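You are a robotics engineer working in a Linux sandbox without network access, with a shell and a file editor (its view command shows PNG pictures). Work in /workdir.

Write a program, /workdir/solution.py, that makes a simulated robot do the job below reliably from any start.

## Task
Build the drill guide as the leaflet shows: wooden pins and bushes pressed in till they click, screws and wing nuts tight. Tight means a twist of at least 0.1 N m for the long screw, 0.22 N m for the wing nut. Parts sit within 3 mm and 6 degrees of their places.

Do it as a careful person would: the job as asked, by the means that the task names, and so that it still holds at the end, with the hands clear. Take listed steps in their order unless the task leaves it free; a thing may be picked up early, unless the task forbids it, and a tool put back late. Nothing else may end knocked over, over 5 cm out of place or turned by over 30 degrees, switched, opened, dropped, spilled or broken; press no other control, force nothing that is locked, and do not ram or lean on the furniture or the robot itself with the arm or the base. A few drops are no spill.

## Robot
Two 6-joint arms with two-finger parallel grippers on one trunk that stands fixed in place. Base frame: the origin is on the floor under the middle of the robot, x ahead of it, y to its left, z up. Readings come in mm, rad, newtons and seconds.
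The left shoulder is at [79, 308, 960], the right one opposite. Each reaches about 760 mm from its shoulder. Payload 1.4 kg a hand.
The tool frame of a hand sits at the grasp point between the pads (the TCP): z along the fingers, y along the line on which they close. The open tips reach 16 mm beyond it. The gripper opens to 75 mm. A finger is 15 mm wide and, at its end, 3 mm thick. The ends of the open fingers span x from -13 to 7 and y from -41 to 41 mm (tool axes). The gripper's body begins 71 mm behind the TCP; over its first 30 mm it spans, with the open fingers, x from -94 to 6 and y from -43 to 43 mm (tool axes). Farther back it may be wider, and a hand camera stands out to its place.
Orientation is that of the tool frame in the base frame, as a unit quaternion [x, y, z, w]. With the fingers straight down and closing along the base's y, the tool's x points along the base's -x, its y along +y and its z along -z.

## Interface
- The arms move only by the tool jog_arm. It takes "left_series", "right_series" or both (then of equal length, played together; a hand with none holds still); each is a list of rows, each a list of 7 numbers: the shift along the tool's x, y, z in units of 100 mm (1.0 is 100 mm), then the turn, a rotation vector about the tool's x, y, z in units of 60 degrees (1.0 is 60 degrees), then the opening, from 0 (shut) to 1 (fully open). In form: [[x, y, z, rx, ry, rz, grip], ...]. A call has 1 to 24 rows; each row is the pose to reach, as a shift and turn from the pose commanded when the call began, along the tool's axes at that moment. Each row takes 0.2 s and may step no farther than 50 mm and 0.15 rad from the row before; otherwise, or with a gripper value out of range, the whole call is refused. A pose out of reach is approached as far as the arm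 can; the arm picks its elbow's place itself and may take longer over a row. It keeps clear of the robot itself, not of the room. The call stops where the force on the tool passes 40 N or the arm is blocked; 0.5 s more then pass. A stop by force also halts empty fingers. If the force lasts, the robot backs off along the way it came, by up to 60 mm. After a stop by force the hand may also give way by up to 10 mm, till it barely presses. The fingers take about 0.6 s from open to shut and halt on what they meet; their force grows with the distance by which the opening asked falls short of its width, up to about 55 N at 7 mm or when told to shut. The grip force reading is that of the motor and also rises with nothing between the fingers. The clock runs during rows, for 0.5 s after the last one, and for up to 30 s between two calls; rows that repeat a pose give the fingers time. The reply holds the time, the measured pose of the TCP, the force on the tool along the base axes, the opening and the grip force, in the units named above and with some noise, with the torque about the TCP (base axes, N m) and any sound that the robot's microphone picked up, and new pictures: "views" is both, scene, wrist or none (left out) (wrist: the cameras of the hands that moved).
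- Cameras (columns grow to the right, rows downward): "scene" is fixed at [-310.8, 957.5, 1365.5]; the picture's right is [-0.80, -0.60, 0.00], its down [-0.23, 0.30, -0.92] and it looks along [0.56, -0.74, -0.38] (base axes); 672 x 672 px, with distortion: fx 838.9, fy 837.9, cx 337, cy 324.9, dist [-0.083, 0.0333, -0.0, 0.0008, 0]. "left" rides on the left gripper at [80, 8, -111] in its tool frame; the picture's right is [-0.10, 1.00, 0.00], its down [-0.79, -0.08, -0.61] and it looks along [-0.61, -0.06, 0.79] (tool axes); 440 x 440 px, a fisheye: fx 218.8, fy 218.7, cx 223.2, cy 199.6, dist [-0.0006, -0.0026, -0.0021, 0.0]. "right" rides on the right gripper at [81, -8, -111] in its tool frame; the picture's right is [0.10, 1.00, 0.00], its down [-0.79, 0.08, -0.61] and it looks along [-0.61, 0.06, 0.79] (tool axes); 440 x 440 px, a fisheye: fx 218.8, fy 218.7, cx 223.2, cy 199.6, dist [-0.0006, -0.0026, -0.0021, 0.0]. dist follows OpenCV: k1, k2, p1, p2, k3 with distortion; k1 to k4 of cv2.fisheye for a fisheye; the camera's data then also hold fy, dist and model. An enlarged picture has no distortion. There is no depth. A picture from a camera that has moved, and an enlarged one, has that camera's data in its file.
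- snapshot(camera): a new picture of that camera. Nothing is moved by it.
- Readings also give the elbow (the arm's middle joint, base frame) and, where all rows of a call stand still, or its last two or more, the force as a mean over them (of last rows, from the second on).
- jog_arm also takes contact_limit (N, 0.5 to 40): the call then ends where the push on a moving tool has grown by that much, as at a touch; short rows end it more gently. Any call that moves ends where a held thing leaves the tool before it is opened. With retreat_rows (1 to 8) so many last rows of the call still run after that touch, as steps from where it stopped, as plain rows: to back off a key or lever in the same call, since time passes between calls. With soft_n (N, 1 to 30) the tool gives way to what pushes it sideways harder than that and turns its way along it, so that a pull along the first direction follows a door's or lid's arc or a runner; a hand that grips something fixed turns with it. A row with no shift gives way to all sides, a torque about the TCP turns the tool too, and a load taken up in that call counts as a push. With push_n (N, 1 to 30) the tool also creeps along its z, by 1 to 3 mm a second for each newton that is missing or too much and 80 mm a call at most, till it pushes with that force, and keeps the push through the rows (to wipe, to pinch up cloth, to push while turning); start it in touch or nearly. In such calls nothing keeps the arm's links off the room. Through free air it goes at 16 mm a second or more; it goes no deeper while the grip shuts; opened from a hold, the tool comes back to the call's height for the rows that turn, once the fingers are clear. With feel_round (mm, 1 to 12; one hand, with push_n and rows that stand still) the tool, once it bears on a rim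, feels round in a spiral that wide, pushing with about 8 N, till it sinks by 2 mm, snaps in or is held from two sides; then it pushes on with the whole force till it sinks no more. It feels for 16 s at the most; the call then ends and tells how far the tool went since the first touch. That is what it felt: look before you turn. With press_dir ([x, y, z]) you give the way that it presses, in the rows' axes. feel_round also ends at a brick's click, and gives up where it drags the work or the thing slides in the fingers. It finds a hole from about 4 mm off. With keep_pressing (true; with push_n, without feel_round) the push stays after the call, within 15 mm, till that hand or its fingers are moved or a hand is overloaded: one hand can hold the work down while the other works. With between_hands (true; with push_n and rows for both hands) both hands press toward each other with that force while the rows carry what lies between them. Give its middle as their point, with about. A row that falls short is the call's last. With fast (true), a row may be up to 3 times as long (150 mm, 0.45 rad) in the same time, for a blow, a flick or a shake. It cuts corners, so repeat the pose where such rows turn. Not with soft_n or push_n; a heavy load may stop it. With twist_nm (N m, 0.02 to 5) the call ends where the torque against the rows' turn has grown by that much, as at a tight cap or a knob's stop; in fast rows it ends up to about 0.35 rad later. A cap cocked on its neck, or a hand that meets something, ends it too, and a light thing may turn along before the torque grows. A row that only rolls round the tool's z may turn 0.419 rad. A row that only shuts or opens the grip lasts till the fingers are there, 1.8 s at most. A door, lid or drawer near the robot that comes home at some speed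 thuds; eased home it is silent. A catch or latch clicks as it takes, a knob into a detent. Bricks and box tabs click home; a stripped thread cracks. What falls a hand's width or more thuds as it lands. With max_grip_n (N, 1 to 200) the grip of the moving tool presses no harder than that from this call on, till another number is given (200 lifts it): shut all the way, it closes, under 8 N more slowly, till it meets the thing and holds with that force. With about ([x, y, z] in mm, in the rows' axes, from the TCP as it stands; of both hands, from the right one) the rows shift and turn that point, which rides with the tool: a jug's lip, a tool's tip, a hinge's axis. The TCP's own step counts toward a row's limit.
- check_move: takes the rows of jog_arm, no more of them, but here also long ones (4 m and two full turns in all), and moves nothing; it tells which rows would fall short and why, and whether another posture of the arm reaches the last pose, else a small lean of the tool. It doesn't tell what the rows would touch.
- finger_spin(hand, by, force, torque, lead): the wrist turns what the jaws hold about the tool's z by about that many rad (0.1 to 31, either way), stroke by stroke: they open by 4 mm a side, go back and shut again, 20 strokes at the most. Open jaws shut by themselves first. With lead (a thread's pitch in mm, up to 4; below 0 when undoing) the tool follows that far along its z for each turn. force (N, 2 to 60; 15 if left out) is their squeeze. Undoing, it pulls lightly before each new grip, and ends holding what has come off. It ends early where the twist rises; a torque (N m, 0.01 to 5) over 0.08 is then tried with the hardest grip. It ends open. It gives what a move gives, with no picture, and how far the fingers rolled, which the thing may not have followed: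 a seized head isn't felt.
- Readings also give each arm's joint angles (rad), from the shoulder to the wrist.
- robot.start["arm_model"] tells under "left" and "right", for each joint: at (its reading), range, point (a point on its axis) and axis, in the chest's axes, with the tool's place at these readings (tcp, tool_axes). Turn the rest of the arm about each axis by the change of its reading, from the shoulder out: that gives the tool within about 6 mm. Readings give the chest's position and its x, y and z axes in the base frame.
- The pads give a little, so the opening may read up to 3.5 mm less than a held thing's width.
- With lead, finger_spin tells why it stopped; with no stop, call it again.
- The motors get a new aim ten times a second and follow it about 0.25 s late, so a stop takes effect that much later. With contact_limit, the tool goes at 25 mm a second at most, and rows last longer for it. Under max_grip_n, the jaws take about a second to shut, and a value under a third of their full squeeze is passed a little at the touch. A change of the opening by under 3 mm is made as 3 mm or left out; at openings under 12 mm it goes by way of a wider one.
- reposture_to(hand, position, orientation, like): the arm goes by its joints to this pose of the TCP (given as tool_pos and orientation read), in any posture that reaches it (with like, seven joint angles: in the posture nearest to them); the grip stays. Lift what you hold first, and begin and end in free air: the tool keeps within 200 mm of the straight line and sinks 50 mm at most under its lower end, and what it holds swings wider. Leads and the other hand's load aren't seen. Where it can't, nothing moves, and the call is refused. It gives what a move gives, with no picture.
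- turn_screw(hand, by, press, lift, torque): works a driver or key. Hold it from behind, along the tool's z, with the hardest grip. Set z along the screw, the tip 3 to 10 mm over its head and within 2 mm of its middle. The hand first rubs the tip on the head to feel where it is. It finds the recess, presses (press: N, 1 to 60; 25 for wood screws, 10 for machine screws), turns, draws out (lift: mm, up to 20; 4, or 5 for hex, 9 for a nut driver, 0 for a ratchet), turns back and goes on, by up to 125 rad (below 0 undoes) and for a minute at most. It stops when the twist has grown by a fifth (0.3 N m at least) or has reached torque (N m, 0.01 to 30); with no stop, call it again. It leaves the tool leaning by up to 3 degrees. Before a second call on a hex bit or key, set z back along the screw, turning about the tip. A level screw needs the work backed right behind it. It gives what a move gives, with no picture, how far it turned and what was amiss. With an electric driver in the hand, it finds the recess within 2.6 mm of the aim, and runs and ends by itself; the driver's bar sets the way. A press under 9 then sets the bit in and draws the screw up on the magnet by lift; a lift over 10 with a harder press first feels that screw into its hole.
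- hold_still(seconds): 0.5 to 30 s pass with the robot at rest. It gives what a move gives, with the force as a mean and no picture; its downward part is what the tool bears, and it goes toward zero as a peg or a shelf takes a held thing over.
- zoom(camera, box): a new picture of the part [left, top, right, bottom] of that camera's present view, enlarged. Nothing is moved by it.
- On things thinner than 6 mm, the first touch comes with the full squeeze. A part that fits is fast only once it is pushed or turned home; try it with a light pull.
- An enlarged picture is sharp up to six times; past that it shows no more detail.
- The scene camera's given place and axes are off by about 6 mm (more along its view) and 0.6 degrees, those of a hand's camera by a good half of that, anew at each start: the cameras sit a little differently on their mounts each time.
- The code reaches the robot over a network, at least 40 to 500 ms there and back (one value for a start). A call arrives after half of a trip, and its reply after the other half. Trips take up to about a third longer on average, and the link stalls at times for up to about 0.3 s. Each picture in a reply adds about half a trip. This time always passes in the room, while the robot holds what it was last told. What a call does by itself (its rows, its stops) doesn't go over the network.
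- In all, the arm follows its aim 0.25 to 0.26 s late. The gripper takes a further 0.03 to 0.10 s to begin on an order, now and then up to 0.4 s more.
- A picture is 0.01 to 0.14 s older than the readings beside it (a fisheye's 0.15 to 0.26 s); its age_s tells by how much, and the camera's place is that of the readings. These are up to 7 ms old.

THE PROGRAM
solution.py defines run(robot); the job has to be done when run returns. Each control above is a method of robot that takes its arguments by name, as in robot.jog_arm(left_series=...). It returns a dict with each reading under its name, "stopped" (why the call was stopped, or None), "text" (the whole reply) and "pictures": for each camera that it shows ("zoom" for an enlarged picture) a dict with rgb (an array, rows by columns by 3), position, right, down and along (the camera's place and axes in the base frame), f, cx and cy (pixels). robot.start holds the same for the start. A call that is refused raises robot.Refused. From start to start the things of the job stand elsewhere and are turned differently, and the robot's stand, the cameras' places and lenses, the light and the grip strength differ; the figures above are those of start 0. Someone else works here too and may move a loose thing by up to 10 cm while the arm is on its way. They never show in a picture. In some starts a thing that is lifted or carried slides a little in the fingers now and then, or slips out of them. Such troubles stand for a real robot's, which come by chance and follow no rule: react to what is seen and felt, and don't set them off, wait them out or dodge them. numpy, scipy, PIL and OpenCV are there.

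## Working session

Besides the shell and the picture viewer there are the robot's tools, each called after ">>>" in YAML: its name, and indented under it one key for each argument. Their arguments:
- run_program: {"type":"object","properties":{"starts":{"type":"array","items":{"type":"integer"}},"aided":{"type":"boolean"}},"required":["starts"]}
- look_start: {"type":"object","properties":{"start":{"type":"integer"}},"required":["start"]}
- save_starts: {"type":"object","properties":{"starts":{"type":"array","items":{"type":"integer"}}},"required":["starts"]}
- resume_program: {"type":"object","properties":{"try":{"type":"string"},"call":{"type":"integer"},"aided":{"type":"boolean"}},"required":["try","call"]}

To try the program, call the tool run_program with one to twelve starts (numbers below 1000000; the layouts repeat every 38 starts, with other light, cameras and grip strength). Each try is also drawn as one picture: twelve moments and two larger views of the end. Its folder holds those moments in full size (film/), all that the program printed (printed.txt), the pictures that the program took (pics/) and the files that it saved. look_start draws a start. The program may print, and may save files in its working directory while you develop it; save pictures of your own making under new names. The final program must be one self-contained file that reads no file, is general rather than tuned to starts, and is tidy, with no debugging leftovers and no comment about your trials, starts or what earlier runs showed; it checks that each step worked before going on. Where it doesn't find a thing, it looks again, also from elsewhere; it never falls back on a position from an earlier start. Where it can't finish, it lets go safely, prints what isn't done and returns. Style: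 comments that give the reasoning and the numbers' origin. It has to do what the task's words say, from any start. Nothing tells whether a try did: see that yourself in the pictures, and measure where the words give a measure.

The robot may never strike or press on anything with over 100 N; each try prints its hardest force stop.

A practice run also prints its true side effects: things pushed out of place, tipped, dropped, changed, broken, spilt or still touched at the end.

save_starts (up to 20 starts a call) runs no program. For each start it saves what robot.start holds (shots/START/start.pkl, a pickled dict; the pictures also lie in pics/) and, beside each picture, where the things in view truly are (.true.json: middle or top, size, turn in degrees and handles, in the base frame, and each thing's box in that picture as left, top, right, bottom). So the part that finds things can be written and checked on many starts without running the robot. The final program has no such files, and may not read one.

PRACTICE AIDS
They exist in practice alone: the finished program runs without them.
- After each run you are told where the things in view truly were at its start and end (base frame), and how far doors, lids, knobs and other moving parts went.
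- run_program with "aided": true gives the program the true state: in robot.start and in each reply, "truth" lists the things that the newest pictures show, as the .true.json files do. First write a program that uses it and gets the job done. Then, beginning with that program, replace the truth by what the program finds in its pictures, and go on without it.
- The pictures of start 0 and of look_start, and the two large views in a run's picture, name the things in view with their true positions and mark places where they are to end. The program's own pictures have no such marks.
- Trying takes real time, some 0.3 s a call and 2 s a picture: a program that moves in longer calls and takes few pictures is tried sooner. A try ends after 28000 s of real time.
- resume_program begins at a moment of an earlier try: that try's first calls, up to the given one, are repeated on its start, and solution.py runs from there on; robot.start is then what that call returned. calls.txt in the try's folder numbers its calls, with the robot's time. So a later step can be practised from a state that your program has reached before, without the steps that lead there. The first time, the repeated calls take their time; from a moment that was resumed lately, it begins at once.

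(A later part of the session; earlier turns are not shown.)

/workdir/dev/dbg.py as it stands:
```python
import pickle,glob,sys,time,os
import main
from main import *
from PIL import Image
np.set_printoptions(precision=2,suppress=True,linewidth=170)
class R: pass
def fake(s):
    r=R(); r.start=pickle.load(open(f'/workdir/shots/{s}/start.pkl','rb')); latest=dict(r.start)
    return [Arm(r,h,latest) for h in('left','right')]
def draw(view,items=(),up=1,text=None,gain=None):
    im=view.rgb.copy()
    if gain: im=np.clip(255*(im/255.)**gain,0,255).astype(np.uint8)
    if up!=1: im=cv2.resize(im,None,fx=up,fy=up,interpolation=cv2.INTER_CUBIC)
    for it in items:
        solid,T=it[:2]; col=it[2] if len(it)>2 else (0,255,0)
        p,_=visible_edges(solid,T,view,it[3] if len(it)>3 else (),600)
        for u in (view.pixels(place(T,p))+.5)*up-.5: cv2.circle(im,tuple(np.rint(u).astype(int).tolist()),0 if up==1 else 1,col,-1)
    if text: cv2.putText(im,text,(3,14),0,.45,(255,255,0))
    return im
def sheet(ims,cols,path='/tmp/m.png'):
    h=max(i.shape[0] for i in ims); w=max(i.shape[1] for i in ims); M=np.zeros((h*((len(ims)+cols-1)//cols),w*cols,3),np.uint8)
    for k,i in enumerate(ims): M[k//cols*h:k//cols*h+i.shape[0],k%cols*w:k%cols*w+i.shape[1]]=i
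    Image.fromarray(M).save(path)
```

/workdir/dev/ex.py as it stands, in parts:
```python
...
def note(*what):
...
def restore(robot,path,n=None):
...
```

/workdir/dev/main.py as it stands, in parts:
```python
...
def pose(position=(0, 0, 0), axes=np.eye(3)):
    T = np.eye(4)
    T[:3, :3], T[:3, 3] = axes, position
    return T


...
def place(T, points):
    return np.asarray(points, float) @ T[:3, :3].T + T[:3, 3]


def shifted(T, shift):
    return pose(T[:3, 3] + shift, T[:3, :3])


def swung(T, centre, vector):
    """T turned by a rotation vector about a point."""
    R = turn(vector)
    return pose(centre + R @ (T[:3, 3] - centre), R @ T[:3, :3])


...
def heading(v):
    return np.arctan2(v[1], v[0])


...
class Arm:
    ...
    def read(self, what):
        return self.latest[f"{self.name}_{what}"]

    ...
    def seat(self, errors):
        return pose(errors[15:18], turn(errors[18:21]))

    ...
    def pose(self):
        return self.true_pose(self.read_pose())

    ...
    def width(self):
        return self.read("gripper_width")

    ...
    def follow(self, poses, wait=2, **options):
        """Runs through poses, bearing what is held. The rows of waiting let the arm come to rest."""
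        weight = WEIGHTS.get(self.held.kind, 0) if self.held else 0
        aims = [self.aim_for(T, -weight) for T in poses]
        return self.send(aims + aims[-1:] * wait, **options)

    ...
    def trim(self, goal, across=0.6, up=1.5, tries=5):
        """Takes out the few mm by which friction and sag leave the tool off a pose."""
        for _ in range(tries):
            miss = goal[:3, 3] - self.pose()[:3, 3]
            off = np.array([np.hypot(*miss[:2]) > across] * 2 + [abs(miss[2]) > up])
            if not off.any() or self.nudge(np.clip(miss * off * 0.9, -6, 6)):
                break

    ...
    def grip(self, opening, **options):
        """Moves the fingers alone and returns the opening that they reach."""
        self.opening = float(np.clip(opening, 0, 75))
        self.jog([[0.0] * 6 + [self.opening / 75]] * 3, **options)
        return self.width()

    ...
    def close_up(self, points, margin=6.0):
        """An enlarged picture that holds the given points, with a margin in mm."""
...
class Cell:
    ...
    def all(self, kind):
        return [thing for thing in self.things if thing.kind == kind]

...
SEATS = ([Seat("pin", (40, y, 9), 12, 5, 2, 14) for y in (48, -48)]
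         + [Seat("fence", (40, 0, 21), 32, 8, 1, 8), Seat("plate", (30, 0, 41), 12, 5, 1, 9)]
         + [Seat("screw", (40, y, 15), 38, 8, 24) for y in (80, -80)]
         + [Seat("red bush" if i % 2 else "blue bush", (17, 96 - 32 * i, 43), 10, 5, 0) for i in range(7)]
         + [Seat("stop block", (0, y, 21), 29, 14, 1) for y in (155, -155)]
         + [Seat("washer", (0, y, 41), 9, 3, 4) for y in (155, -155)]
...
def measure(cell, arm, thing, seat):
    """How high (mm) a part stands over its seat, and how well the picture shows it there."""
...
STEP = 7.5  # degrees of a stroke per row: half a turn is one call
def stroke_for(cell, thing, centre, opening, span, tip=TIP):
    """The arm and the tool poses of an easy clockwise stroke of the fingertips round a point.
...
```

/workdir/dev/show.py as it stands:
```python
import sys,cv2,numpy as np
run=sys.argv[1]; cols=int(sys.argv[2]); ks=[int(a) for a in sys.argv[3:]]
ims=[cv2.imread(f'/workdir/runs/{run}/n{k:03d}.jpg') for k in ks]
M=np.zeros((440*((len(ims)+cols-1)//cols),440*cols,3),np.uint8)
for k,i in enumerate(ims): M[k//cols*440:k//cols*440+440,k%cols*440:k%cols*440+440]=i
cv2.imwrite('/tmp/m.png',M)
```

```bash
cd /workdir && cat src/80_staging.py src/50_cell.py; cat dev/ex.py dev/rec.py
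```

```text
# ======================================================================================
# Getting a part into a hand that can build it in
# ======================================================================================

# Tilts (degrees) from which a part settles upright when it is let go: at most 60 % of what would tip it.
RIGHTS_ITSELF = {"wing nut": (0, -14, 14, -28, 28), "blue bush": (0, -7, 7), "red bush": (0, -7, 7)}


def free_spots(cell, thing, avoid=()):
    """Places for a small part on the mat or on the board's near strip, and how crowded or risky each is."""
    board = cell.all("board")[0]
    pieces = [place(other.pose, part) for other in cell.things if other is not thing for part in other.solid.parts
              if part is not board.solid.parts[0]] + FURNITURE + list(avoid)
    on_mat = block(np.arange(MAT_X[0] + 45, 600, 25), np.arange(MAT_Y[0] + 60, MAT_Y[1] - 30, 25), (MAT,))
    on_board = place(board.pose, block((-38,), np.arange(-100, 101, 25), (21,)))
    rooms = [distance_plan(around)[tuple(np.rint(points[:, :2] - (PLAN_X[0], PLAN_Y[0])).astype(int).T)]
             for points, around in ((on_mat, pieces + [place(board.pose, board.solid.corners)]), (on_board, pieces))]
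    points, room = np.vstack([on_mat, on_board]), np.concatenate(rooms) - thing.solid.radius
    brink = np.maximum(1 - (points[:, 0] - MAT_X[0]) / 100, 0)  # what rolls off the table is gone for good
    return points[room > 8], (2 * np.maximum(1 - room / 40, 0) ** 2 + 4 * brink ** 2)[room > 8]


def upright_stands(cell, thing, seat):
    """Places where a part may stand and wait, each costed by how easily it then gets to its seat."""
    points, crowding = free_spots(cell, thing)
    goal = seat.poses(cell)[:1, :3, 3]
    costs = crowding + np.min([ease(arm, points) + ease(arm, goal, fine_strain) for arm in cell.arms], 0)
    good = costs < costs.min() + 3
    poses, totals = [], []
    for tilt, yaw in itertools.product(RIGHTS_ITSELF.get(thing.kind, (0,)), range(0, 360, 30)):
        T = resting(cell, thing.kind, points[0], tilt, yaw, thing)
        poses += [shifted(T, point - points[0]) for point in points[good]]
        totals += list(costs[good] + abs(tilt) / 12)
    return Places(cell, thing, poses, totals)


def lying_stands(cell, thing, places):
    """Places where a part may lie and wait, each costed by the grasp that then takes it to `places`.

    Its heading matters: a block has to end square to the fence, and a part that is to end
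    upright has to be taken with the hand leaning far over.
    """
    points, crowding = free_spots(cell, thing)
    shape = resting(cell, thing.kind, Z * TABLE, {"screw": 86, "stop block": 0}.get(thing.kind, 90), 0, thing)
    moves = np.array([flat_pose(*(point - Z * TABLE), yaw) for point in points for yaw in np.arange(24) * np.pi / 12])
    tools, parts, widths, costs = candidates(Thing(thing.kind, shape), (0,))
    usable = np.nonzero((costs < 0.7) & (lowest_of_hand(tools, widths) > TABLE + 0.3))[0]
    onward = []
    for arm in cell.arms:
        holds = [(i, inverse(tools[i]) @ parts[i]) for i in usable]
        holds.sort(key=lambda pair: costs[pair[0]] + places.bounds(arm, pair[1]).min())
        onward += [(arm, i, costs[i] + places.best(arm, hold, widths[i] + 6)[0]) for i, hold in holds[:10]]
    totals = np.array([cost + strain(arm, moves @ tools[i]) for arm, i, cost in onward]) + np.repeat(crowding, 24)
    fetching = np.min([ease(arm, points) + ease(arm, thing.middle[None]) for arm in cell.arms], 0)
    poses, worths = [], []
    for k in np.argsort(totals.min(0) + np.repeat(fetching, 24))[:40]:
        arm, i, _ = onward[totals[:, k].argmin()]
        worth = totals[:, k].min() + cramp(places.obstacles, arm, moves[k] @ tools[i], widths[i] + 10)
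        # Rolled over it lies the same, but can be put there from another hold.
        poses += [moves[k] @ shape, moves[k] @ shape @ flat_pose(0, 0, 0, np.pi)]
        worths += [worth, worth]
    return Places(cell, thing, poses, worths)


def set_aside(cell, arm):
    """Puts the held part down wherever its hold allows: upright if that can be, else as it lay."""
    thing = arm.held
    points, crowding = free_spots(cell, thing)
    costs = crowding + ease(arm, points)
    good, poses, totals = np.argsort(costs)[:25], [], []
    upright = [] if thing.kind in ("pin", "screw") else [(np.eye(4), 0)]
    for (T, cost), spin in itertools.product(upright + [(arm.taken_from, 3)], SPINS[::2]):
        T = let_down(cell, thing.kind, pose(points[0], spin[:3, :3] @ T[:3, :3]) @ pose(-thing.solid.middle), thing)
        poses += [shifted(T, point - points[0]) for point in points[good]]
        totals += list(costs[good] + cost)
    target = Places(cell, thing, poses, totals, early=3).best(arm, arm.hold, arm.width() + 6)[1]
    put_down(cell, arm, arm.taken_from if target is None else target, arm.width() + 12)


def plan(cell, thing, seat, moves):
    """The next move of a part: a grasp, its places, and whether they are the seat. None if there is none.

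    moves: how often it has been put down already. Each time makes another one less welcome.
    """
    options, bother = [], 2.5 + 3 * moves - 2 * thing.failures

    def consider(places, extra, last=False):
        grasp = choose_grasp(cell, thing, places)
        if grasp:
            options.append((grasp.cost + extra, grasp, places, last))

    def wanting(level):
        return not options or min(option[0] for option in options) > level

    places = seat.places(cell, thing)
    consider(places, 0, last=True)
    if thing.kind not in SLABS + ("screw", "stop block") and wanting(bother):
        places = upright_stands(cell, thing, seat)
        consider(places, bother)
        bother += 2.5
    if thing.kind not in SLABS + ("washer",) and wanting(bother + 5):
        consider(lying_stands(cell, thing, places), bother)
    note("plan", thing.kind, thing.middle, round(tilt_of(thing.pose)), [(round(float(o[0]), 1), o[1].arm.name[0], round(lean_of(o[1].pose)), o[3]) for o in options])
    return min(options, key=lambda option: option[0])[1:] if options else None


def deliver(cell, thing, seat):
    """Brings a part, by as many moves as it takes, into the fingers that will set it in.

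    Returns that arm, and the pose in which it can best set the part in.
    """
    moves = 0
    for _ in range(12):
        step = plan(cell, thing, seat, moves)
        if step is None:
            raise Trouble(f"no hand gets at the {thing.kind} at {thing.middle.round()}")
        grasp, places, last = step
        if take(cell, thing, grasp):
            arm = grasp.arm
            target = places.best(arm, arm.hold if last else grasp.hold, grasp.width + 6)[1]
            if target is None:
                set_aside(cell, arm)
            elif last:
                return arm, target
            else:
                put_down(cell, arm, target, grasp.width + 12)
            moves, thing.failures = moves + 1, 0
    raise Trouble(f"the {thing.kind} could not be taken")


# ======================================================================================
# Keeping clear of things
# ======================================================================================

def with_margins(*groups):
    """Rows of (x, y, z, margin, side): side tells which finger a point moves with."""
    return np.vstack([np.c_[points, np.full(len(points), margin), np.full(len(points), side)]
                      for points, margin, side in groups])


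# The farther from the fingertips, the less exactly a point's place is known.
SHUT = finger_pieces(0)
HAND_SKIN = with_margins((skin(SHUT[0], 3), 0, -1), (skin(SHUT[3], 3), 0, 1),
                         *[(skin(SHUT[i], 7), margin, side) for i, margin, side in ((1, 1.5, -1), (2, 4, -1), (4, 1.5, 1), (5, 4, 1))],
                         *[(skin(piece, 11), 5, 0) for piece in HAND_PIECES + CAMERA_PIECES])
FINGER_SKIN = HAND_SKIN[HAND_SKIN[:, 4] != 0]
WRIST_SKIN = with_margins((skin(block((-40, 112), (-38, 38), (-40, 88)), 16), 10, 0))  # on the wrist pitch link


def finger_points(opening):
    return FINGER_SKIN[:, :3] + np.outer(FINGER_SKIN[:, 4], Y * opening / 2)


class Thing:
    """A loose part: what kind it is, where it lies and, once it is built in, its seat."""

    def __init__(self, kind, T):
        self.kind, self.solid, self.pose, self.seat = kind, SOLIDS[kind], T, None
        self.lost = False  # then the pose is only a guess
        self.failures = 0  # tries that came to nothing since it was last put down elsewhere

    @property
    def middle(self):
        return place(self.pose, self.solid.middle)


class Obstacles:
    """Convex pieces standing on the bench."""

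    FIXED = [(faces_of(piece), piece.min(0), piece.max(0)) for piece in SUPPORTS + FURNITURE]

    def __init__(self, things, fixed=True):
        self.pieces = self.FIXED * fixed
        for thing in things:
            for faces, corners in zip(thing.solid.pieces, thing.solid.parts):
                corners = place(thing.pose, corners)
                self.pieces.append((faces @ inverse(thing.pose), corners.min(0), corners.max(0)))
        self.low, self.high = (np.array([piece[i] for piece in self.pieces]).reshape(-1, 3) for i in (1, 2))

    def clearance(self, points, margins=0.0, enough=12.0):
        """The least room that the points have beyond their margins, counted up to `enough`."""
        margins = np.broadcast_to(margins, len(points))
        reach = enough + margins.max()
        close = ((self.low < points.max(0) + reach) & (self.high > points.min(0) - reach)).all(1)
        for i in np.nonzero(close)[0]:
            faces, low, high = self.pieces[i]
            near = ((points > low - reach) & (points < high + reach)).all(1)
            if near.any():
                enough = min(enough, ((points[near] @ faces[:, :3].T + faces[:, 3]).max(1) - margins[near]).min())
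        return enough

    def around(self, arm, T, opening, load=None):
        """The room round a hand at T, and round the points (tool frame) of what it carries."""
        points = HAND_SKIN[:, :3] + np.outer(HAND_SKIN[:, 4], Y * opening / 2)
        wrist = shifted(chain(joints_for(shifted(T, -arm.base())))[3], arm.base())
        room = min(self.clearance(place(T, points), HAND_SKIN[:, 3]),
                   self.clearance(place(wrist, WRIST_SKIN[:, :3]), WRIST_SKIN[:, 3]))
        if T[0, 3] - arm.base()[0] < 290:
            room = min(room, arm.off_body(T) - 3)
        return room if load is None else min(room, self.clearance(place(T, load)))


class Cell:
    """The two arms and all that is known of the bench."""

    def __init__(self, robot):
        latest = dict(robot.start)
        self.left, self.right = self.arms = [Arm(robot, name, latest) for name in ("left", "right")]
        self.things = []

    def all(self, kind):
        return [thing for thing in self.things if thing.kind == kind]

    def move(self, thing, T):
        """Takes up a new pose of a thing, and of all that is built onto it."""
        change = T @ inverse(thing.pose)
        whole = thing.kind == "board" or thing.seat
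        for other in self.things:
            if other is thing or whole and (other.seat or other.kind == "board"):
                other.pose = change @ other.pose

    def obstacles(self, *without):
        held = [arm.held for arm in self.arms]
        return Obstacles([thing for thing in self.things if thing not in held + list(without)])

    def other(self, arm):
        return self.right if arm is self.left else self.left

    def home(self, arm):
        """Up and to its own side, where the arm is out of the other one's way."""
        return pose(arm.base() + (215, 40 * arm.side + 35, 20), hand_axes(0, 0))

    def park(self, arm):
        if gap(arm.pose(), self.home(arm))[0] > 25:
            self.travel(arm, self.home(arm), alone=False)

    def route(self, arm, start, goal):
        """Poses from start to goal: up, across by the joints, and down; as low as is free.

        Returns the roomiest way that was tried, and by how much (mm) its room falls short.
        """
        obstacles = self.obstacles()
        load = arm.held and place(arm.hold, arm.held.solid.skin)

        def room(T):
            return obstacles.around(arm, T, arm.opening, load) if arm.slack(T) > 0 else -50

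        def raised(T, height, pull):
            """Far out it has to be drawn in to get up, and close to the robot pushed out."""
            inward = unit((arm.base() - T[:3, 3]) * (1, 1, 0))
            return shifted(T, Z * max(height - T[2, 3], 0) + inward * pull * (1 if T[0, 3] > arm.errors[0] + 380 else -0.6))

        def straight(A, B):
            count = int(np.ceil(gap(A, B)[0] / 15))
            return [blend(A, B, (i + 1) / count) for i in range(count)]

        least = [min(6, room(T) - 0.5) for T in (start, goal)]
        lowest, best = min(start[2, 3], goal[2, 3]), (None, np.inf)
        for rise, pull in sorted(itertools.product((0, 25, 50, 80, 120, 170, 230), (0, 25, 60, 120)), key=sum):
            up, down = (raised(T, lowest + rise, pull) for T in (start, goal))
            a, b = arm.joints(up), arm.joints(down)
            count = int(np.ceil(max(abs(b - a) @ (500, 500, 400, 220, 170, 45) / 45, abs(b - a).sum() / 0.17, 1)))
            across = [arm.true_pose(chain(a + (b - a) * (i + 1) / count)[-1]) for i in range(count)]
            legs = straight(start, up), across, straight(down, goal)
            needs, lack = (least[0], 6 if count > 2 else min(least), least[1]), 0.0
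            for T, need in ((T, need) for leg, need in zip(legs, needs) for T in leg):
                lack = max(lack, need - room(T))
                if lack >= best[1]:
                    break
            else:
                best = [T for leg in legs for T in leg], lack
            if best[1] == 0:
                break
        return best

    def travel(self, arm, goal, alone=True):
        if alone:
            self.park(self.other(arm))
        for _ in range(3):
            poses, lack = self.route(arm, arm.pose(), goal)
            if lack > 0:
                there, back = self.route(arm, arm.pose(), self.home(arm)), self.route(arm, self.home(arm), goal)
                if max(there[1], back[1]) < lack:
                    poses, lack = there[0] + back[0], max(there[1], back[1])
            if lack > 4:
                raise Trouble(f"no free way for the {arm.name} hand")
            stopped = arm.follow(poses)
            if not stopped:
                return
        raise Trouble(f"the {arm.name} arm was stopped on its way: {stopped}")

    def viewpoint(self, arm, x, y, z, yaw, lean):
        """The asked pose, or one drawn back and leant forward till it is free and in reach.

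        All of the hand stays 20 mm over the studs, the tallest of the things that may not be known yet.
        """
        obstacles = self.obstacles()
        for back in range(0, 200, 15):
            inward = unit((arm.base() - (x, y, z)) * (1, 1, 0))
            T = pose((x, y, z + back / 4) + back * inward, hand_axes(yaw, lean + back / 8))
            T = shifted(T, Z * max(MAT + 70 - lowest_of_hand(T[None], 75)[0], 0))
            if arm.slack(T) > 0.08 and obstacles.around(arm, T, arm.opening) >= 12:
                return T
        return None


"""dev-only: restore a saved cell in a resumed run; notes go to the printout and to picture sheets"""
import sys,time,pickle; sys.path.insert(0,'/workdir/dev')
import main
from main import *
from rec import *
from dbg import draw,sheet
np.set_printoptions(precision=1,suppress=True,linewidth=170)
IMS=[]; STATE={'quiet':()}
def note(*what):
    out=[]; pics=[]
    for w in what:
        if isinstance(w,tuple) and len(w) and isinstance(w[0],View): pics.append(w)
        elif isinstance(w,(float,np.floating)): out.append('%.2f'%w)
        else: out.append(str(w))
    r=STATE.get('r'); line=f"[{r.n if r else ''}] "+' '.join(out)
    for w in pics:
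        items=[(w[i],w[i+1],c) for i,c in zip(range(1,len(w),2),((0,255,0),(255,0,255),(0,255,255)))]
        IMS.append(cv2.resize(draw(w[0],items,text=line[:50]),(440,440))); line+=f' #{len(IMS)-1}'
        cv2.imwrite(f'n{len(IMS)-1:03d}.jpg',IMS[-1][...,::-1]); 
        if STATE.get('views') and len(w)>1:
            v=copy.copy(w[0]); v.field=None; v.arm=None; pickle.dump((what[:2] if isinstance(what[1],str) else what[:1],v,w[2]),open(f'v{len(IMS)-1:03d}.pk','wb'))
        if STATE.get('lean'): IMS[-1]=None
    if r: r.log.write('  NOTE '+line+'\n'); r.log.flush()
    if str(what[0]) not in STATE['quiet']: print(line)
main.note=note
def restore(robot,path,n=None):
    d=pickle.load(open(path,'rb')); cell=d['cell']; r=Rec(robot,n or d['n']); STATE['r']=r
    pad(cell)
    latest=cell.left.latest; latest.update(robot.start)
    for a in cell.arms:
        a.robot=r; a.latest=latest; a.free=getattr(a,"free",0.); a.heard=""; a.span=a.width()
        if n or not d.get('aims'): a.anchor()
    for t in cell.things: t.failures=getattr(t,"failures",0); t.lost=getattr(t,"lost",False); t.solid=SOLIDS[t.kind]; t.seat=getattr(t,'seat',None); t.pose=pose(t.pose[:3,3],Rotation.from_matrix(t.pose[:3,:3]).as_matrix())
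    return cell,r,d
def keep(cell,name,**kw):
    r=cell.left.robot; lat=cell.left.latest; pics=lat.pop('pictures',None); save(dict(cell=cell,n=r.n,aims=True,**kw),name+'.pk'); note('state',name,'call',r.n)
def desc(T): return np.r_[T[:3,3],np.degrees(turn_vector(T))]
def extra(arm):
    t=arm.latest['text']; return [l[:110] for l in t.split('\n') if not l.startswith(('left_','right_','chest','time','left joints','right joints','stops so far'))]
def kinds(cell,kind): return [t for t in cell.things if t.kind==kind]
def load_view(arm,stem,width=28):
    import json
    d=json.load(open(stem+'.json')); d['rgb']=cv2.imread(stem+'.png')[...,::-1].copy(); arm.latest[f'{arm.name}_gripper_width']=width
    if 'dist' not in d and 'zoom' not in stem: d={**arm.lens,**d}
    return View(arm,d)
def unpickle(path):
    d=pickle.load(open(path,'rb'))
    for t in d['cell'].things: t.solid=SOLIDS[t.kind]; t.failures=0; t.lost=False
    pad(d["cell"])
    return d
def pad(cell):
    for a in cell.arms: a.errors=np.r_[a.errors,np.zeros(len(ERROR_SPREAD)-len(a.errors))]
"""dev-only proxy: counts calls, keeps truth, saves state"""
import pickle,os,sys,time
import numpy as np
class Rec:
    def __init__(s,robot,n0=0):
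        s.r=robot; s.start=robot.start; s.Refused=robot.Refused; s.n=n0; s.truth=list(robot.start.get('truth') or []); s.log=open('log.txt','a')
    def __getattr__(s,name):
        if name.startswith('__'): raise AttributeError(name)
        f=getattr(s.r,name)
        def call(**kw):
            r=f(**kw); s.n+=1
            if r.get('truth'): s.truth+=r['truth']; s.last_truth=r['truth']
            h='left' if 'left_series' in kw or kw.get('hand')=='left' or kw.get('camera')=='left' else 'right'
            if name not in('snapshot','zoom'):
                opt={k:v for k,v in kw.items() if 'series' not in k}; rows=kw.get(h+'_series',[])
                extra={k:v for k,v in r.items() if not k.startswith(('left_','right_','chest')) and k not in('text','pictures','time','truth') and v is not None}
                s.log.write(f"{s.n} {name} {h[0]} n={len(rows)} {np.round(np.array(rows[-1])*[100,100,100,60,60,60,75],1).tolist() if rows else ''} {opt} -> t={r.get('time')} p={r.get(h+'_tool_pos')} F={r.get(h+'_contact_force')} T={r.get(h+'_ft_torque')} w={r.get(h+'_gripper_width')}/{r.get(h+'_grasp_force')} {extra}\n")
            else: s.log.write(f"{s.n} {name} {h[0]}\n")
            s.log.flush(); return r
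        return call
    def __getstate__(s): return {'n':s.n}
    def __setstate__(s,d): s.__dict__.update(d)
def save(obj,name): pickle.dump(obj,open(name,'wb'))
```

```bash
cd /workdir && ls runs/066_start1 runs/066_start1/pics | head -40; python dev/show.py 066_start1 2 2 5; tail -30 runs/066_start1/log.txt | cut -c1-260
```

```text
runs/066_start1:
calls.txt
film
film.png
log.txt
n000.jpg
n001.jpg
n002.jpg
n003.jpg
n004.jpg
n005.jpg
n006.jpg
n007.jpg
pics
printed.txt
solution.py

runs/066_start1/pics:
1979_zoom.json
1979_zoom.png
1995_zoom.json
1995_zoom.png
2001_zoom.json
2001_zoom.png
2031_zoom.json
2031_zoom.png
2036_zoom.json
2036_zoom.png
1902 jog_arm l n=3 [-0.1, 0.2, 0.0, 0.5, -0.0, 3.0, 0.0] {} -> t=3300.5 p=[473.6, 45.8, 805.4] F=[-2.2, 1.0, -0.9] T=[0.13, 0.04, 0.07] w=14.9/54.8 {"left joints allow a turn about the tool's z of": [0.524, -3.491], 'stops so far': '1, the hardest at 40 N'}
1903 jog_arm l n=3 [-0.1, 0.2, 0.0, 0.5, -0.0, 3.0, 0.0] {} -> t=3301.8 p=[473.8, 45.5, 805.3] F=[0.3, -0.5, 0.7] T=[-0.06, -0.17, 0.03] w=14.9/55.1 {"left joints allow a turn about the tool's z of": [0.524, -3.665], 'stops so far': '1, the hardest at 40 N'}
1904 jog_arm l n=3 [-0.1, 0.2, 0.0, 0.5, -0.0, 3.0, 0.0] {} -> t=3303.0 p=[473.9, 45.1, 805.4] F=[2.0, -1.1, -0.1] T=[0.09, 0.15, 0.01] w=14.9/55.1 {"left joints allow a turn about the tool's z of": [0.524, -3.665], 'stops so far': '1, the hardest at 40 N'}
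1905 jog_arm l n=3 [-0.1, 0.2, 0.0, 0.5, -0.0, 3.0, 0.0] {} -> t=3304.3 p=[474.0, 44.9, 805.5] F=[1.5, -0.9, -0.2] T=[0.06, 0.17, 0.04] w=14.9/55.1 {"left joints allow a turn about the tool's z of": [0.349, -1.396], 'stops so far': '1, the hardest at 40 N'}
1906 jog_arm l n=3 [-0.1, 0.2, 0.0, 0.5, -0.0, 3.0, 0.0] {} -> t=3305.5 p=[474.3, 44.9, 805.5] F=[1.2, 0.1, 0.4] T=[0.06, 0.13, 0.02] w=14.9/54.7 {"left joints allow a turn about the tool's z of": [0.349, -1.222], 'stops so far': '1, the hardest at 40 N'}
1907 jog_arm l n=3 [-0.1, 0.2, 0.0, 0.5, -0.0, 3.0, 0.0] {} -> t=3306.8 p=[474.4, 44.7, 805.7] F=[1.4, -0.5, -0.4] T=[-0.08, -0.01, -0.01] w=14.9/54.9 {"left joints allow a turn about the tool's z of": [0.349, -1.222], 'stops so far': '1, the hardest at 40 N'}
1908 jog_arm l n=3 [-0.1, 0.2, 0.0, 0.5, -0.0, 3.0, 0.0] {} -> t=3308.0 p=[474.6, 45.0, 805.6] F=[0.2, 0.8, 2.1] T=[0.02, 0.11, 0.04] w=14.5/54.6 {"left joints allow a turn about the tool's z of": [0.175, -1.222], 'stops so far': '1, the hardest at 40 N'}
1909 jog_arm l n=3 [-0.1, 0.2, 0.0, 0.5, -0.0, 3.0, 0.0] {} -> t=3309.2 p=[474.6, 44.8, 805.5] F=[-1.8, 0.4, -1.5] T=[0.04, 0.03, 0.03] w=14.5/55.3 {"left joints allow a turn about the tool's z of": [0.175, -1.047], 'stops so far': '1, the hardest at 40 N'}
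1910 jog_arm l n=3 [-0.1, 0.2, 0.0, 0.5, -0.0, 3.0, 0.0] {} -> t=3310.5 p=[474.6, 44.5, 805.5] F=[-2.9, 1.5, -0.8] T=[0.02, -0.09, 0.03] w=14.2/54.6 {"left joints allow a turn about the tool's z of": [0.175, -1.047], 'stops so far': '1, the hardest at 40 N'}
1911 jog_arm l n=3 [-0.1, 0.2, 0.0, 0.5, -0.0, 3.0, 0.0] {} -> t=3311.7 p=[474.7, 44.2, 805.5] F=[-1.7, 1.1, 0.2] T=[-0.08, 0.04, 0.02] w=13.9/54.8 {"left joints allow a turn about the tool's z of": [0.0, -1.047], 'stops so far': '1, the hardest at 40 N'}
1912 jog_arm l n=3 [-0.1, 0.2, 0.0, 0.5, -0.0, 3.0, 0.0] {} -> t=3313.0 p=[474.9, 43.7, 805.5] F=[3.2, -2.9, 0.5] T=[0.22, 0.15, 0.07] w=13.9/54.9 {"left joints allow a turn about the tool's z of": [0.0, -1.047], 'stops so far': '1, the hardest at 40 N'}
1913 jog_arm l n=3 [-0.1, 0.2, 0.0, 0.5, -0.0, 3.0, 0.0] {} -> t=3314.2 p=[474.9, 43.2, 805.6] F=[2.6, -1.7, 0.2] T=[-0.06, -0.08, 0.04] w=13.9/55.0 {"left joints allow a turn about the tool's z of": [0.0, -1.047], 'stops so far': '1, the hardest at 40 N'}
1914 jog_arm l n=3 [-0.1, 0.2, 0.0, 0.5, -0.0, 3.0, 0.0] {} -> t=3315.4 p=[474.9, 43.7, 805.4] F=[-0.3, 0.9, -0.4] T=[0.15, 0.09, 0.08] w=13.9/54.9 {"left joints allow a turn about the tool's z of": [0.0, -1.047], 'stops so far': '1, the hardest at 40 N'}
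1915 jog_arm l n=3 [-0.1, 0.2, 0.0, 0.5, -0.0, 3.0, 0.0] {} -> t=3316.7 p=[474.4, 42.3, 806.0] F=[7.0, -3.2, 0.0] T=[-0.14, -0.06, 0.01] w=13.9/55.0 {"left joints allow a turn about the tool's z of": [0.0, -1.047], 'stops so far': '1, the hardest at 40 N'}
1916 jog_arm l n=3 [-0.1, 0.2, 0.0, 0.5, -0.0, 3.0, 0.0] {} -> t=3317.9 p=[473.9, 41.9, 805.6] F=[0.5, 0.9, -0.4] T=[0.06, -0.01, 0.05] w=13.9/55.3 {"left joints allow a turn about the tool's z of": [0.0, -1.047], 'stops so far': '1, the hardest at 40 N'}
1917 jog_arm l n=3 [-0.1, 0.2, 0.0, 0.5, -0.0, 3.0, 0.0] {} -> t=3319.1 p=[473.2, 41.7, 805.6] F=[-5.2, 7.1, -0.5] T=[-0.17, 0.01, 0.04] w=13.9/55.0 {"left joints allow a turn about the tool's z of": [0.0, -1.047], 'stops so far': '1, the hardest at 40 N'}
1918 jog_arm l n=3 [-0.1, 0.2, 0.0, 0.5, -0.0, 3.0, 0.0] {} -> t=3320.4 p=[473.4, 41.5, 805.8] F=[-1.0, 2.3, -1.5] T=[-0.04, -0.03, 0.01] w=13.9/55.0 {"left joints allow a turn about the tool's z of": [0.0, -1.047], 'stops so far': '1, the hardest at 40 N'}
1919 jog_arm l n=3 [-0.1, 0.2, 0.0, 0.5, -0.0, 3.0, 0.0] {} -> t=3321.6 p=[473.9, 40.6, 806.5] F=[12.9, -5.0, -0.7] T=[-0.12, 0.08, -0.02] w=13.9/54.2 {'left hand out of reach, approached as far as the arm can': 'row 1 (row 1: joint 6 at its end (1 is at the s
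1920 reposture_to l n=0  {'hand': 'left', 'position': [473.9, 40.6, 806.5], 'orientation': [0.966, 0.247, -0.07, 0.014], 'like': [0.597, 0.981, 0.0, 1.054, 1.178, 1.447, -2.049]} -> t=3322.5 p=[474.2, 42.3, 805.6] F=[-3.5, 2.1, -0.6] T=[0.09, 0.01, 0.05] w=13.
1921 jog_arm l n=5 [0.2, -0.8, -0.1, 1.6, -2.5, 17.1, 0.0] {} -> t=3323.3 p=[474.1, 41.8, 805.8] F=[0.3, 0.2, -1.0] T=[-0.07, -0.16, 0.03] w=13.9/55.2 {'left hand out of reach, approached as far as the arm can': 'row 1 (row 1: joint 6 at its end (1 is at the s
1922 reposture_to l n=0  {'hand': 'left', 'position': [474.1, 41.8, 805.8], 'orientation': [0.966, 0.248, -0.07, 0.012], 'like': [0.597, 0.983, 0.0, 1.051, 1.183, 1.45, -2.049]} -> t=3324.2 p=[474.7, 42.4, 805.8] F=[0.8, -0.4, -0.8] T=[-0.21, -0.18, 0.01] w=13
1923 zoom l
  NOTE [1923] pic #5
1924 jog_arm l n=3 [-0.0, -0.1, 0.0, 0.0, -0.0, -0.0, 0.0] {} -> t=3325.7 p=[474.6, 42.4, 805.7] F=[-0.4, -0.4, 0.5] T=[0.09, 0.07, -0.05] w=13.9/54.9 {"left joints allow a turn about the tool's z of": [0.0, -1.047], 'stops so far': '1, the hardest at 40 N'}
1925 jog_arm l n=3 [0.0, 0.0, 0.0, 0.0, 0.0, 0.0, 50.0] {} -> t=3327.3 p=[474.2, 42.5, 805.3] F=[2.6, -1.6, 0.6] T=[-0.04, 0.02, -0.03] w=49.8/0.1 {"left joints allow a turn about the tool's z of": [0.0, -1.047], 'stops so far': '1, the hardest at 40 N'}
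1926 jog_arm l n=24 [-8.7, -4.1, -9.9, -26.3, -1.2, -170.0, 50.0] {} -> t=3332.8 p=[464.9, 41.0, 813.8] F=[-7.3, 4.1, -0.4] T=[0.01, -0.09, -0.09] w=49.8/0.0 {"left joints allow a turn about the tool's z of": [2.967, -1.047], 'stops so far': '1, the hardest at
1927 jog_arm l n=8 [-0.2, -2.8, 0.0, -7.5, 0.2, -42.4, 50.0] {} -> t=3335.1 p=[467.7, 39.0, 819.2] F=[-4.4, 1.5, -0.6] T=[-0.04, 0.01, -0.01] w=49.8/0.2 {"left joints allow a turn about the tool's z of": [1.047, -0.349], 'stops so far': '1, the hardest at 40 N
1928 zoom l
  NOTE [1928] work wing nut 0.77 [-0.2 -0.5  0. ] -0.28 #6
  NOTE [1928] high 0.77 [ 0.5 -0.1  0.2] #7
```

View /tmp/m.png

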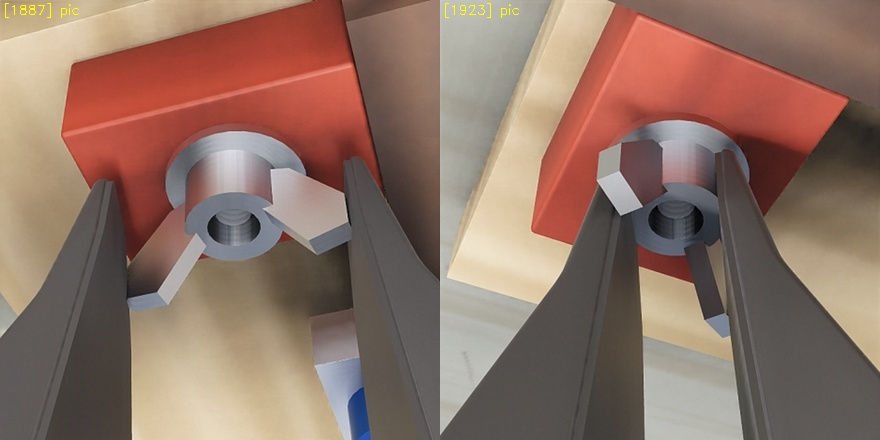

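```bash
cd /workdir && cat runs/066_start1/printed.txt | cut -c1-900; sed -n 1,34p runs/066_start1/log.txt | cut -c1-200
```

```text
10.0
nut at 148.7436282705112
0 0.8/0.06/38.0 1.9/0.13/38.0 3.7/0.12/38.0 4.9/0.21/38.0 6.3/0.13/38.0 7.9/0.09/38.0 9.5/0.10/38.0 11.4/0.10/38.0 12.9/0.07/38.0 14.7/-0.02/37.3 16.5/0.01/37.0 18.1/-0.05/36.3
[1887] pic #2
nut at 256.25047653693605
1 2.3/0.05/14.9 5.5/0.06/14.9 8.4/0.05/14.9 11.4/0.07/14.9 14.2/0.03/14.9 17.4/0.01/14.9 20.4/0.04/14.9 23.6/0.02/14.9 26.4/-0.01/14.9 29.7/0.04/14.5 32.7/0.03/14.5 35.8/0.03/14.2 38.6/0.02/13.9 41.3/0.07/13.9 44.7/0.04/13.9 47.4/0.08/13.9 48.0/0.01/13.9 48.6/0.05/13.9 48.8/0.04/13.9 48.9/0.01/13.9 48.9/0.05/13.9 48.9/0.01/13.9
[1923] pic #5
nut at 102.32663884701826
1869 reposture_to l n=0  {'hand': 'left', 'position': [467.6, 39.5, 816.9], 'orientation': [-0.528, 0.845, 0.042, 0.067], 'like': [0.532, 0.956, 0.0, 1.054, 1.143, 1.728, 1.651]} -> t=3250.3 p=[467.4,
1870 reposture_to r n=0  {'hand': 'right', 'position': [286.1, -303.4, 976.0], 'orientation': [0.015, 1.0, 0.003, 0.011], 'like': [-0.021, -0.026, 0.0, 1.864, 1.283, 1.564, 0.009]} -> t=3251.2 p=[286.
1871 zoom l
  NOTE [1871] work wing nut 0.60 [2.3 2.7 0. ] -0.29 #0
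  NOTE [1871] high 0.75 [ 0.6 -0.2  0.3] #1
1872 jog_arm l n=23 [-7.8, 0.6, 4.6, 25.4, -0.2, 146.6, 50.0] {} -> t=3257.1 p=[472.3, 46.9, 815.1] F=[-1.1, 1.8, -0.3] T=[0.01, -0.07, 0.05] w=50.5/0.1 {"left joints allow a turn about the tool's z o
1873 jog_arm l n=3 [0.8, -1.4, 3.8, 0.3, 0.1, -0.0, 50.0] {} -> t=3258.3 p=[469.7, 47.4, 811.1] F=[5.1, -3.1, 0.5] T=[-0.01, 0.06, -0.03] w=50.5/0.2 {"left joints allow a turn about the tool's z of": 
1874 jog_arm l n=3 [0.0, 0.0, 0.0, 0.0, 0.0, 0.0, 0.0] {} -> t=3259.7 p=[470.7, 47.7, 810.5] F=[0.0, 0.8, 1.2] T=[-0.05, 0.33, -0.01] w=38.0/55.1 {"left joints allow a turn about the tool's z of": [1.
1875 jog_arm l n=3 [-0.3, 1.5, -0.9, -0.0, -0.1, 1.5, 0.0] {} -> t=3261.0 p=[471.2, 47.8, 810.4] F=[-1.1, 1.3, -1.3] T=[-0.04, -0.1, 0.06] w=38.0/54.9 {"left joints allow a turn about the tool's z of"
1876 jog_arm l n=3 [-0.0, 0.1, 0.0, 0.3, -0.0, 1.5, 0.0] {} -> t=3262.2 p=[471.2, 47.3, 810.3] F=[2.4, -1.5, 0.0] T=[0.08, 0.24, 0.13] w=38.0/55.6 {"left joints allow a turn about the tool's z of": [1
1877 jog_arm l n=3 [-0.0, 0.1, 0.0, 0.3, -0.0, 1.5, 0.0] {} -> t=3263.4 p=[471.7, 47.8, 810.0] F=[-1.3, 0.3, 0.7] T=[0.0, 0.01, 0.12] w=38.0/55.2 {"left joints allow a turn about the tool's z of": [1.
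1878 jog_arm l n=3 [-0.0, 0.1, 0.0, 0.3, -0.0, 1.5, 0.0] {} -> t=3264.7 p=[472.3, 48.0, 810.1] F=[0.5, -0.5, -0.9] T=[0.08, -0.03, 0.21] w=38.0/55.2 {"left joints allow a turn about the tool's z of": 
1879 jog_arm l n=3 [-0.0, 0.1, 0.0, 0.3, -0.0, 1.5, 0.0] {} -> t=3265.9 p=[472.8, 47.9, 809.8] F=[-0.6, 0.9, 2.1] T=[-0.03, 0.32, 0.13] w=38.0/54.7 {"left joints allow a turn about the tool's z of": [
1880 jog_arm l n=3 [-0.0, 0.1, 0.0, 0.3, -0.0, 1.5, 0.0] {} -> t=3267.1 p=[473.1, 47.6, 809.5] F=[2.1, 1.4, -0.5] T=[-0.03, 0.48, 0.09] w=38.0/54.8 {"left joints allow a turn about the tool's z of": [
1881 jog_arm l n=3 [-0.0, 0.1, 0.0, 0.3, -0.0, 1.5, 0.0] {} -> t=3268.4 p=[473.5, 47.5, 809.3] F=[4.6, -2.3, 2.8] T=[-0.01, 0.5, 0.1] w=38.0/54.3 {"left joints allow a turn about the tool's z of": [0.
1882 jog_arm l n=3 [-0.0, 0.1, 0.0, 0.3, -0.0, 1.5, 0.0] {} -> t=3269.6 p=[474.0, 47.6, 809.0] F=[-1.4, 1.7, 0.2] T=[-0.02, -0.03, 0.1] w=38.0/53.5 {"left joints allow a turn about the tool's z of": [
1883 jog_arm l n=3 [-0.0, 0.1, 0.0, 0.3, -0.0, 1.5, 0.0] {} -> t=3270.8 p=[474.1, 47.7, 809.0] F=[-1.3, -0.3, 0.5] T=[-0.14, -0.19, 0.07] w=38.0/54.0 {"left joints allow a turn about the tool's z of":
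1884 jog_arm l n=3 [-0.0, 0.1, 0.0, 0.3, -0.0, 1.5, 0.0] {} -> t=3272.1 p=[474.6, 48.2, 808.6] F=[-3.8, 1.4, -3.6] T=[0.05, -0.26, -0.02] w=37.3/51.7 {"left joints allow a turn about the tool's z of":
1885 jog_arm l n=3 [-0.0, 0.1, 0.0, 0.3, -0.0, 1.5, 0.0] {} -> t=3273.3 p=[474.5, 47.9, 808.6] F=[-2.4, 0.8, 1.3] T=[0.05, 0.08, 0.01] w=37.0/49.6 {"left joints allow a turn about the tool's z of": [0
1886 jog_arm l n=3 [-0.0, 0.1, 0.0, 0.3, -0.0, 1.5, 0.0] {} -> t=3274.5 p=[474.8, 47.4, 808.7] F=[2.2, -0.9, 0.0] T=[0.07, -0.22, -0.05] w=36.3/45.9 {"left joints allow a turn about the tool's z of": 
1887 zoom l
  NOTE [1887] pic #2
1888 jog_arm l n=3 [1.9, 2.8, 1.7, -0.4, -0.1, 0.2, 0.0] {} -> t=3275.7 p=[475.0, 56.6, 808.4] F=[1.2, 0.1, 1.5] T=[-0.03, -0.12, -0.01] w=2.6/54.5 {'stopped': 'stopped in row 2 (left hand): the held 
1889 reposture_to l n=0  {'hand': 'left', 'position': [475.0, 56.6, 808.4], 'orientation': [0.78, 0.621, -0.06, 0.046], 'like': [0.565, 0.969, 0.0, 1.066, 1.056, 1.426, -1.227]} -> t=3276.6 p=[475.2, 
1890 jog_arm l n=3 [0.0, 0.0, 0.0, 0.0, 0.0, 0.0, 50.0] {} -> t=3278.2 p=[475.1, 57.0, 808.8] F=[0.3, 0.1, 0.5] T=[-0.01, -0.01, -0.02] w=50.2/0.1 {"left joints allow a turn about the tool's z of": [0
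1891 jog_arm l n=24 [-20.0, -4.0, -5.6, -26.1, 0.3, -164.9, 50.0] {} -> t=3283.7 p=[467.2, 37.6, 818.2] F=[-6.1, 3.1, -0.5] T=[-0.02, -0.04, -0.07] w=50.2/0.0 {"left joints allow a turn about the tool
1892 jog_arm l n=2 [-0.0, 0.0, 0.0, 0.0, -0.0, -0.0, 50.0] {} -> t=3284.7 p=[467.4, 37.5, 818.3] F=[-3.8, 1.2, 0.7] T=[0.0, -0.02, -0.06] w=50.2/0.0 {"left joints allow a turn about the tool's z of": 
1893 zoom l
  NOTE [1893] work wing nut 0.77 [0.5 0.1 0. ] -0.24 #3
  NOTE [1893] high 0.72 [ 0.5 -0.2  0.4] #4
1894 jog_arm l n=24 [-6.9, -1.6, 9.4, 28.8, -0.8, 163.8, 50.0] {} -> t=3290.7 p=[473.8, 47.2, 810.1] F=[-7.2, 3.3, -0.3] T=[0.01, -0.08, 0.03] w=50.2/0.1 {"left joints allow a turn about the tool's z 
1895 jog_arm l n=2 [0.0, 0.0, 0.0, -0.0, 0.0, -0.0, 50.0] {} -> t=3291.7 p=[473.4, 46.8, 811.1] F=[-1.9, 2.2, -0.1] T=[0.04, -0.04, 0.05] w=50.2/0.0 {"left joints allow a turn about the tool's z of": 
1896 jog_arm l n=3 [0.5, -1.0, 4.8, 0.2, -0.1, -0.0, 50.0] {} -> t=3292.9 p=[473.6, 46.1, 808.5] F=[0.8, -0.2, 0.9] T=[0.03, 0.0, 0.05] w=50.2/0.0 {"left joints allow a turn about the tool's z of": [0
1897 jog_arm l n=3 [0.6, -1.3, 2.4, 0.3, 0.1, -0.1, 50.0] {} -> t=3294.2 p=[472.7, 46.5, 805.2] F=[-0.1, -0.2, 0.3] T=[0.03, 0.0, 0.03] w=50.2/0.1 {"left joints allow a turn about the tool's z of": [0
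```

```bash
cd /workdir && cat > solution.py <<'EOF'
import sys; sys.path.insert(0,'/workdir/dev')
from ex import *
def run(robot):
    cell,r,d=restore(robot,'/workdir/runs/065_start1/f17c.pk',1868)
    STATE['quiet']=('slide','push','state','pressed','lower','high','work')
    arm=cell.left; seat=SEATS[17]; thing=[t for t in cell.all('wing nut') if t.seat][0]
    board, tip = cell.all("board")[0], np.array([-1.0, 0, 17])
    centre = place(board.pose @ seat.local, 9 * Z)
    arm, tools = stroke_for(cell, thing, centre, 48, 180, tip); first=shifted(tools[0], -centre)
    def tool(angle, height=0.0):
        axis = place(board.pose @ seat.local, (9 + height) * Z)
        return swung(shifted(first, axis), axis, -Z * np.radians(angle))
    def sweep(start, end, height):
        return [tool(angle, height) for angle in np.linspace(start, end, int(np.ceil(abs(end - start) / STEP)) + 2)[1:]]
    now=lambda: np.degrees(heading(first[:3, 1]) - heading(arm.pose()[:3, 1])) % 360
    nut=lambda: np.degrees(heading(first[:3, 1]) - heading(thing.pose[:3, 1]))%180
    measure(cell,arm,thing,seat); a=(nut()-90)%180; level=-4
    print('nut at',nut())
    arm.follow(sweep(0,a,level+3)); arm.trim(tool(a,level),1.2,1.5,3); arm.grip(0); out=[]
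    for k in range(40):
        arm.follow([tool(a+(k+1)*2.5,level)],wait=2); tz=arm.read('ft_torque')[2]; s='%.1f lag %.1f Tz %.2f w %.1f'%(now()-a,(k+1)*2.5-now()+a,tz,arm.width())
        if k%3==2:
            h=measure(cell,arm,thing,seat); s+=' NUT %.1f %.2f board %.1f'%(nut(),h[1],np.degrees(heading(board.pose[:3,0])))
        print(s,(arm.pose()-tool(now(),level))[:3,3])
        if tz>1.3 or 'crack' in arm.heard: break
    note('pic',(arm.close_up(place(thing.pose,thing.solid.corners),14),))
    b=now(); arm.follow([arm.pose()]); arm.grip(50); arm.follow(sweep(b,0,6))
    measure(cell,arm,thing,seat); print('nut at',nut())
EOF
```

```text
(no output)
```

>>> resume_program:
  try: "065_start1"
  call: 1868

```text
start 1: the program ran to its end; ended at 3324 s after 66 calls; force stops 0; side effects: jig nut2 is still touched; picture: runs/067_start1/film.png
truly, at the start (base frame, mm): guide fence middle [355.0, -112.0, 752.0], turned -90.0 degrees; bush plate middle [285.0, -112.0, 748.0], turned -90.0 degrees; stop block middle [263.0, -304.0, 752.0], turned 74.0 degrees; wide washer middle [375.0, -362.0, 753.0], turned -90.0 degrees; stop block middle [256.0, -367.0, 752.0], turned 109.0 degrees; wide washer middle [375.0, -422.0, 753.0], turned -90.0 degrees; index pin middle [286.0, 70.0, 762.0], turned 119.0 degrees; blue drill bush middle [235.0, 220.0, 752.0], turned -147.0 degrees; red drill bush middle [265.0, 158.0, 752.0], turned 107.0 degrees; blue drill bush middle [332.0, 207.0, 753.0], turned -84.0 degrees; red drill bush middle [465.0, 236.0, 752.0], turned 31.0 degrees; blue drill bush middle [237.0, 305.0, 752.0], turned 131.0 degrees; red drill bush middle [379.0, 158.0, 752.0], turned 106.0 degrees; blue drill bush middle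 [230.0, 162.0, 752.0], turned 78.0 degrees; locating pin middle [425.0, 288.0, 764.0], turned -90.0 degrees; long screw middle [260.0, 34.0, 746.0], turned -19.0 degrees
truly, at the end (base frame, mm): guide fence middle [517.0, -112.0, 773.0], turned -94.0 degrees; bush plate middle [508.0, -112.0, 789.0], turned -94.0 degrees; stop block middle [489.0, 45.0, 773.0], turned 86.0 degrees; wide washer middle [489.0, 45.0, 784.0], turned -94.0 degrees; stop block middle [467.0, -264.0, 773.0], turned -94.0 degrees; wide washer middle [467.0, -264.0, 784.0], turned 4.0 degrees; index pin middle [293.0, 92.0, 750.0], turned 150.0 degrees; blue drill bush middle [493.0, -143.0, 795.0], turned -89.0 degrees; red drill bush middle [491.0, -175.0, 795.0], turned 10.0 degrees; blue drill bush middle [489.0, -207.0, 795.0], turned -179.0 degrees; red drill bush middle [495.0, -111.0, 795.0], turned -33.0 degrees; blue drill bush middle [501.0, -15.0, 795.0], turned 31.0 degrees; red drill bush middle [499.0, -47.0, 795.0], turned 10.0 degrees; blue drill bush middle [497.0, -79.0, 795.0], turned -106.0 degrees; long screw middle [523.0, -32.0, 778.0], turned 80.0 degrees; wing nut middle [476.0, -490.0, 750.0], turned 9.0 degrees
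nut at 148.7527107775466
2.0 lag 0.5 Tz 0.00 w 14.9 [ 1.1 -0.6  0.9]
4.4 lag 0.6 Tz 0.07 w 14.5 [ 1.7 -0.1  1.3]
7.1 lag 0.4 Tz 0.00 w 14.5 NUT 145.5 0.86 board -0.8 [-0.5  0.4  1. ]
10.1 lag -0.1 Tz -0.03 w 13.9 [-0.5  0.5  0.6]
12.4 lag 0.1 Tz -0.03 w 13.9 [-0.5  0.3  0.8]
14.2 lag 0.8 Tz 0.05 w 13.9 NUT 139.6 0.91 board -0.9 [-0.1  0.5  0.7]
16.5 lag 1.0 Tz 0.10 w 13.9 [-0.4  0.2  0.6]
19.2 lag 0.8 Tz 0.12 w 13.9 [-0.2  0.6  0.4]
21.6 lag 0.9 Tz 0.10 w 13.9 NUT 146.4 0.88 board -0.8 [-0.2  0.4  0.6]
23.7 lag 1.3 Tz 0.20 w 13.9 [-0.2  0.4  0.3]
26.4 lag 1.1 Tz 0.11 w 13.9 [-0.5  0.1  0.1]
28.6 lag 1.4 Tz 0.12 w 13.9 NUT 152.9 0.87 board -0.9 [-0.5  0.8 -0.2]
30.7 lag 1.8 Tz 0.15 w 13.9 [-0.9  0.6 -0.7]
33.3 lag 1.7 Tz 0.23 w 13.9 [-0.8  0.6 -0.4]
35.5 lag 2.0 Tz 0.23 w 13.9 NUT 158.2 0.86 board -1.1 [-0.8  0.8 -0.5]
38.1 lag 1.9 Tz 0.28 w 13.9 [-0.9  0.8 -0.6]
40.6 lag 1.9 Tz 0.22 w 13.9 [-0.8  0.9 -0.5]
42.8 lag 2.2 Tz 0.29 w 13.9 NUT 165.7 0.84 board -0.8 [-1.1  1.  -0.4]
45.1 lag 2.4 Tz 0.30 w 13.9 [-1.   1.1 -0.5]
47.5 lag 2.5 Tz 0.39 w 13.9 [-0.9  1.1 -0.6]
49.9 lag 2.6 Tz 0.33 w 13.9 NUT 172.1 0.85 board -1.0 [-0.6  1.3 -0.6]
52.2 lag 2.8 Tz 0.37 w 13.9 [-0.4  1.2 -0.5]
54.5 lag 3.0 Tz 0.38 w 13.9 [-0.3  1.3 -0.6]
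56.6 lag 3.4 Tz 0.47 w 13.9 NUT 178.3 0.83 board -1.2 [-0.8  1.9 -0.9]
59.1 lag 3.4 Tz 0.49 w 13.9 [-0.5  1.6 -0.9]
61.3 lag 3.7 Tz 0.50 w 13.9 [-0.2  1.6 -0.7]
63.5 lag 4.0 Tz 0.58 w 14.2 NUT 4.9 0.84 board -1.5 [-1.   2.1 -0.7]
66.0 lag 4.0 Tz 0.52 w 13.9 [-0.1  2.  -1. ]
68.3 lag 4.2 Tz 0.59 w 14.2 [ 0.6  2.4 -1. ]
70.5 lag 4.5 Tz 0.64 w 14.2 NUT 113.5 0.23 board -1.9 [-0.1 10.3 -0.9]
72.8 lag 4.7 Tz 0.66 w 14.2 [ 1.7  9.7 -1. ]
74.8 lag 5.2 Tz 0.65 w 14.2 [ 2.3  9.5 -0.7]
78.0 lag 4.5 Tz 0.52 w 13.9 NUT 14.9 0.22 board -2.8 [-0.   9.9 -0.8]
80.1 lag 4.9 Tz 0.59 w 14.2 [ 1.1  9.9 -0.9]
81.7 lag 5.8 Tz 0.87 w 14.2 [ 2.1 10.1 -0.8]
82.9 lag 7.1 Tz 1.09 w 14.2 NUT 76.7 0.23 board -3.4 [ 0.4 10.1 -0.6]
84.8 lag 7.7 Tz 1.12 w 14.5 [ 3.3 10.3 -0.3]
89.0 lag 6.0 Tz 0.81 w 14.2 [ 4.4 10.3 -0.2]
90.9 lag 6.6 Tz 0.92 w 14.2 NUT 68.6 0.28 board -4.6 [ 0.7 10.2 -0.3]
93.3 lag 6.7 Tz 1.01 w 14.2 [ 2.7 10.2  0.2]
[1930] pic #28
nut at 34.16333856591248
```

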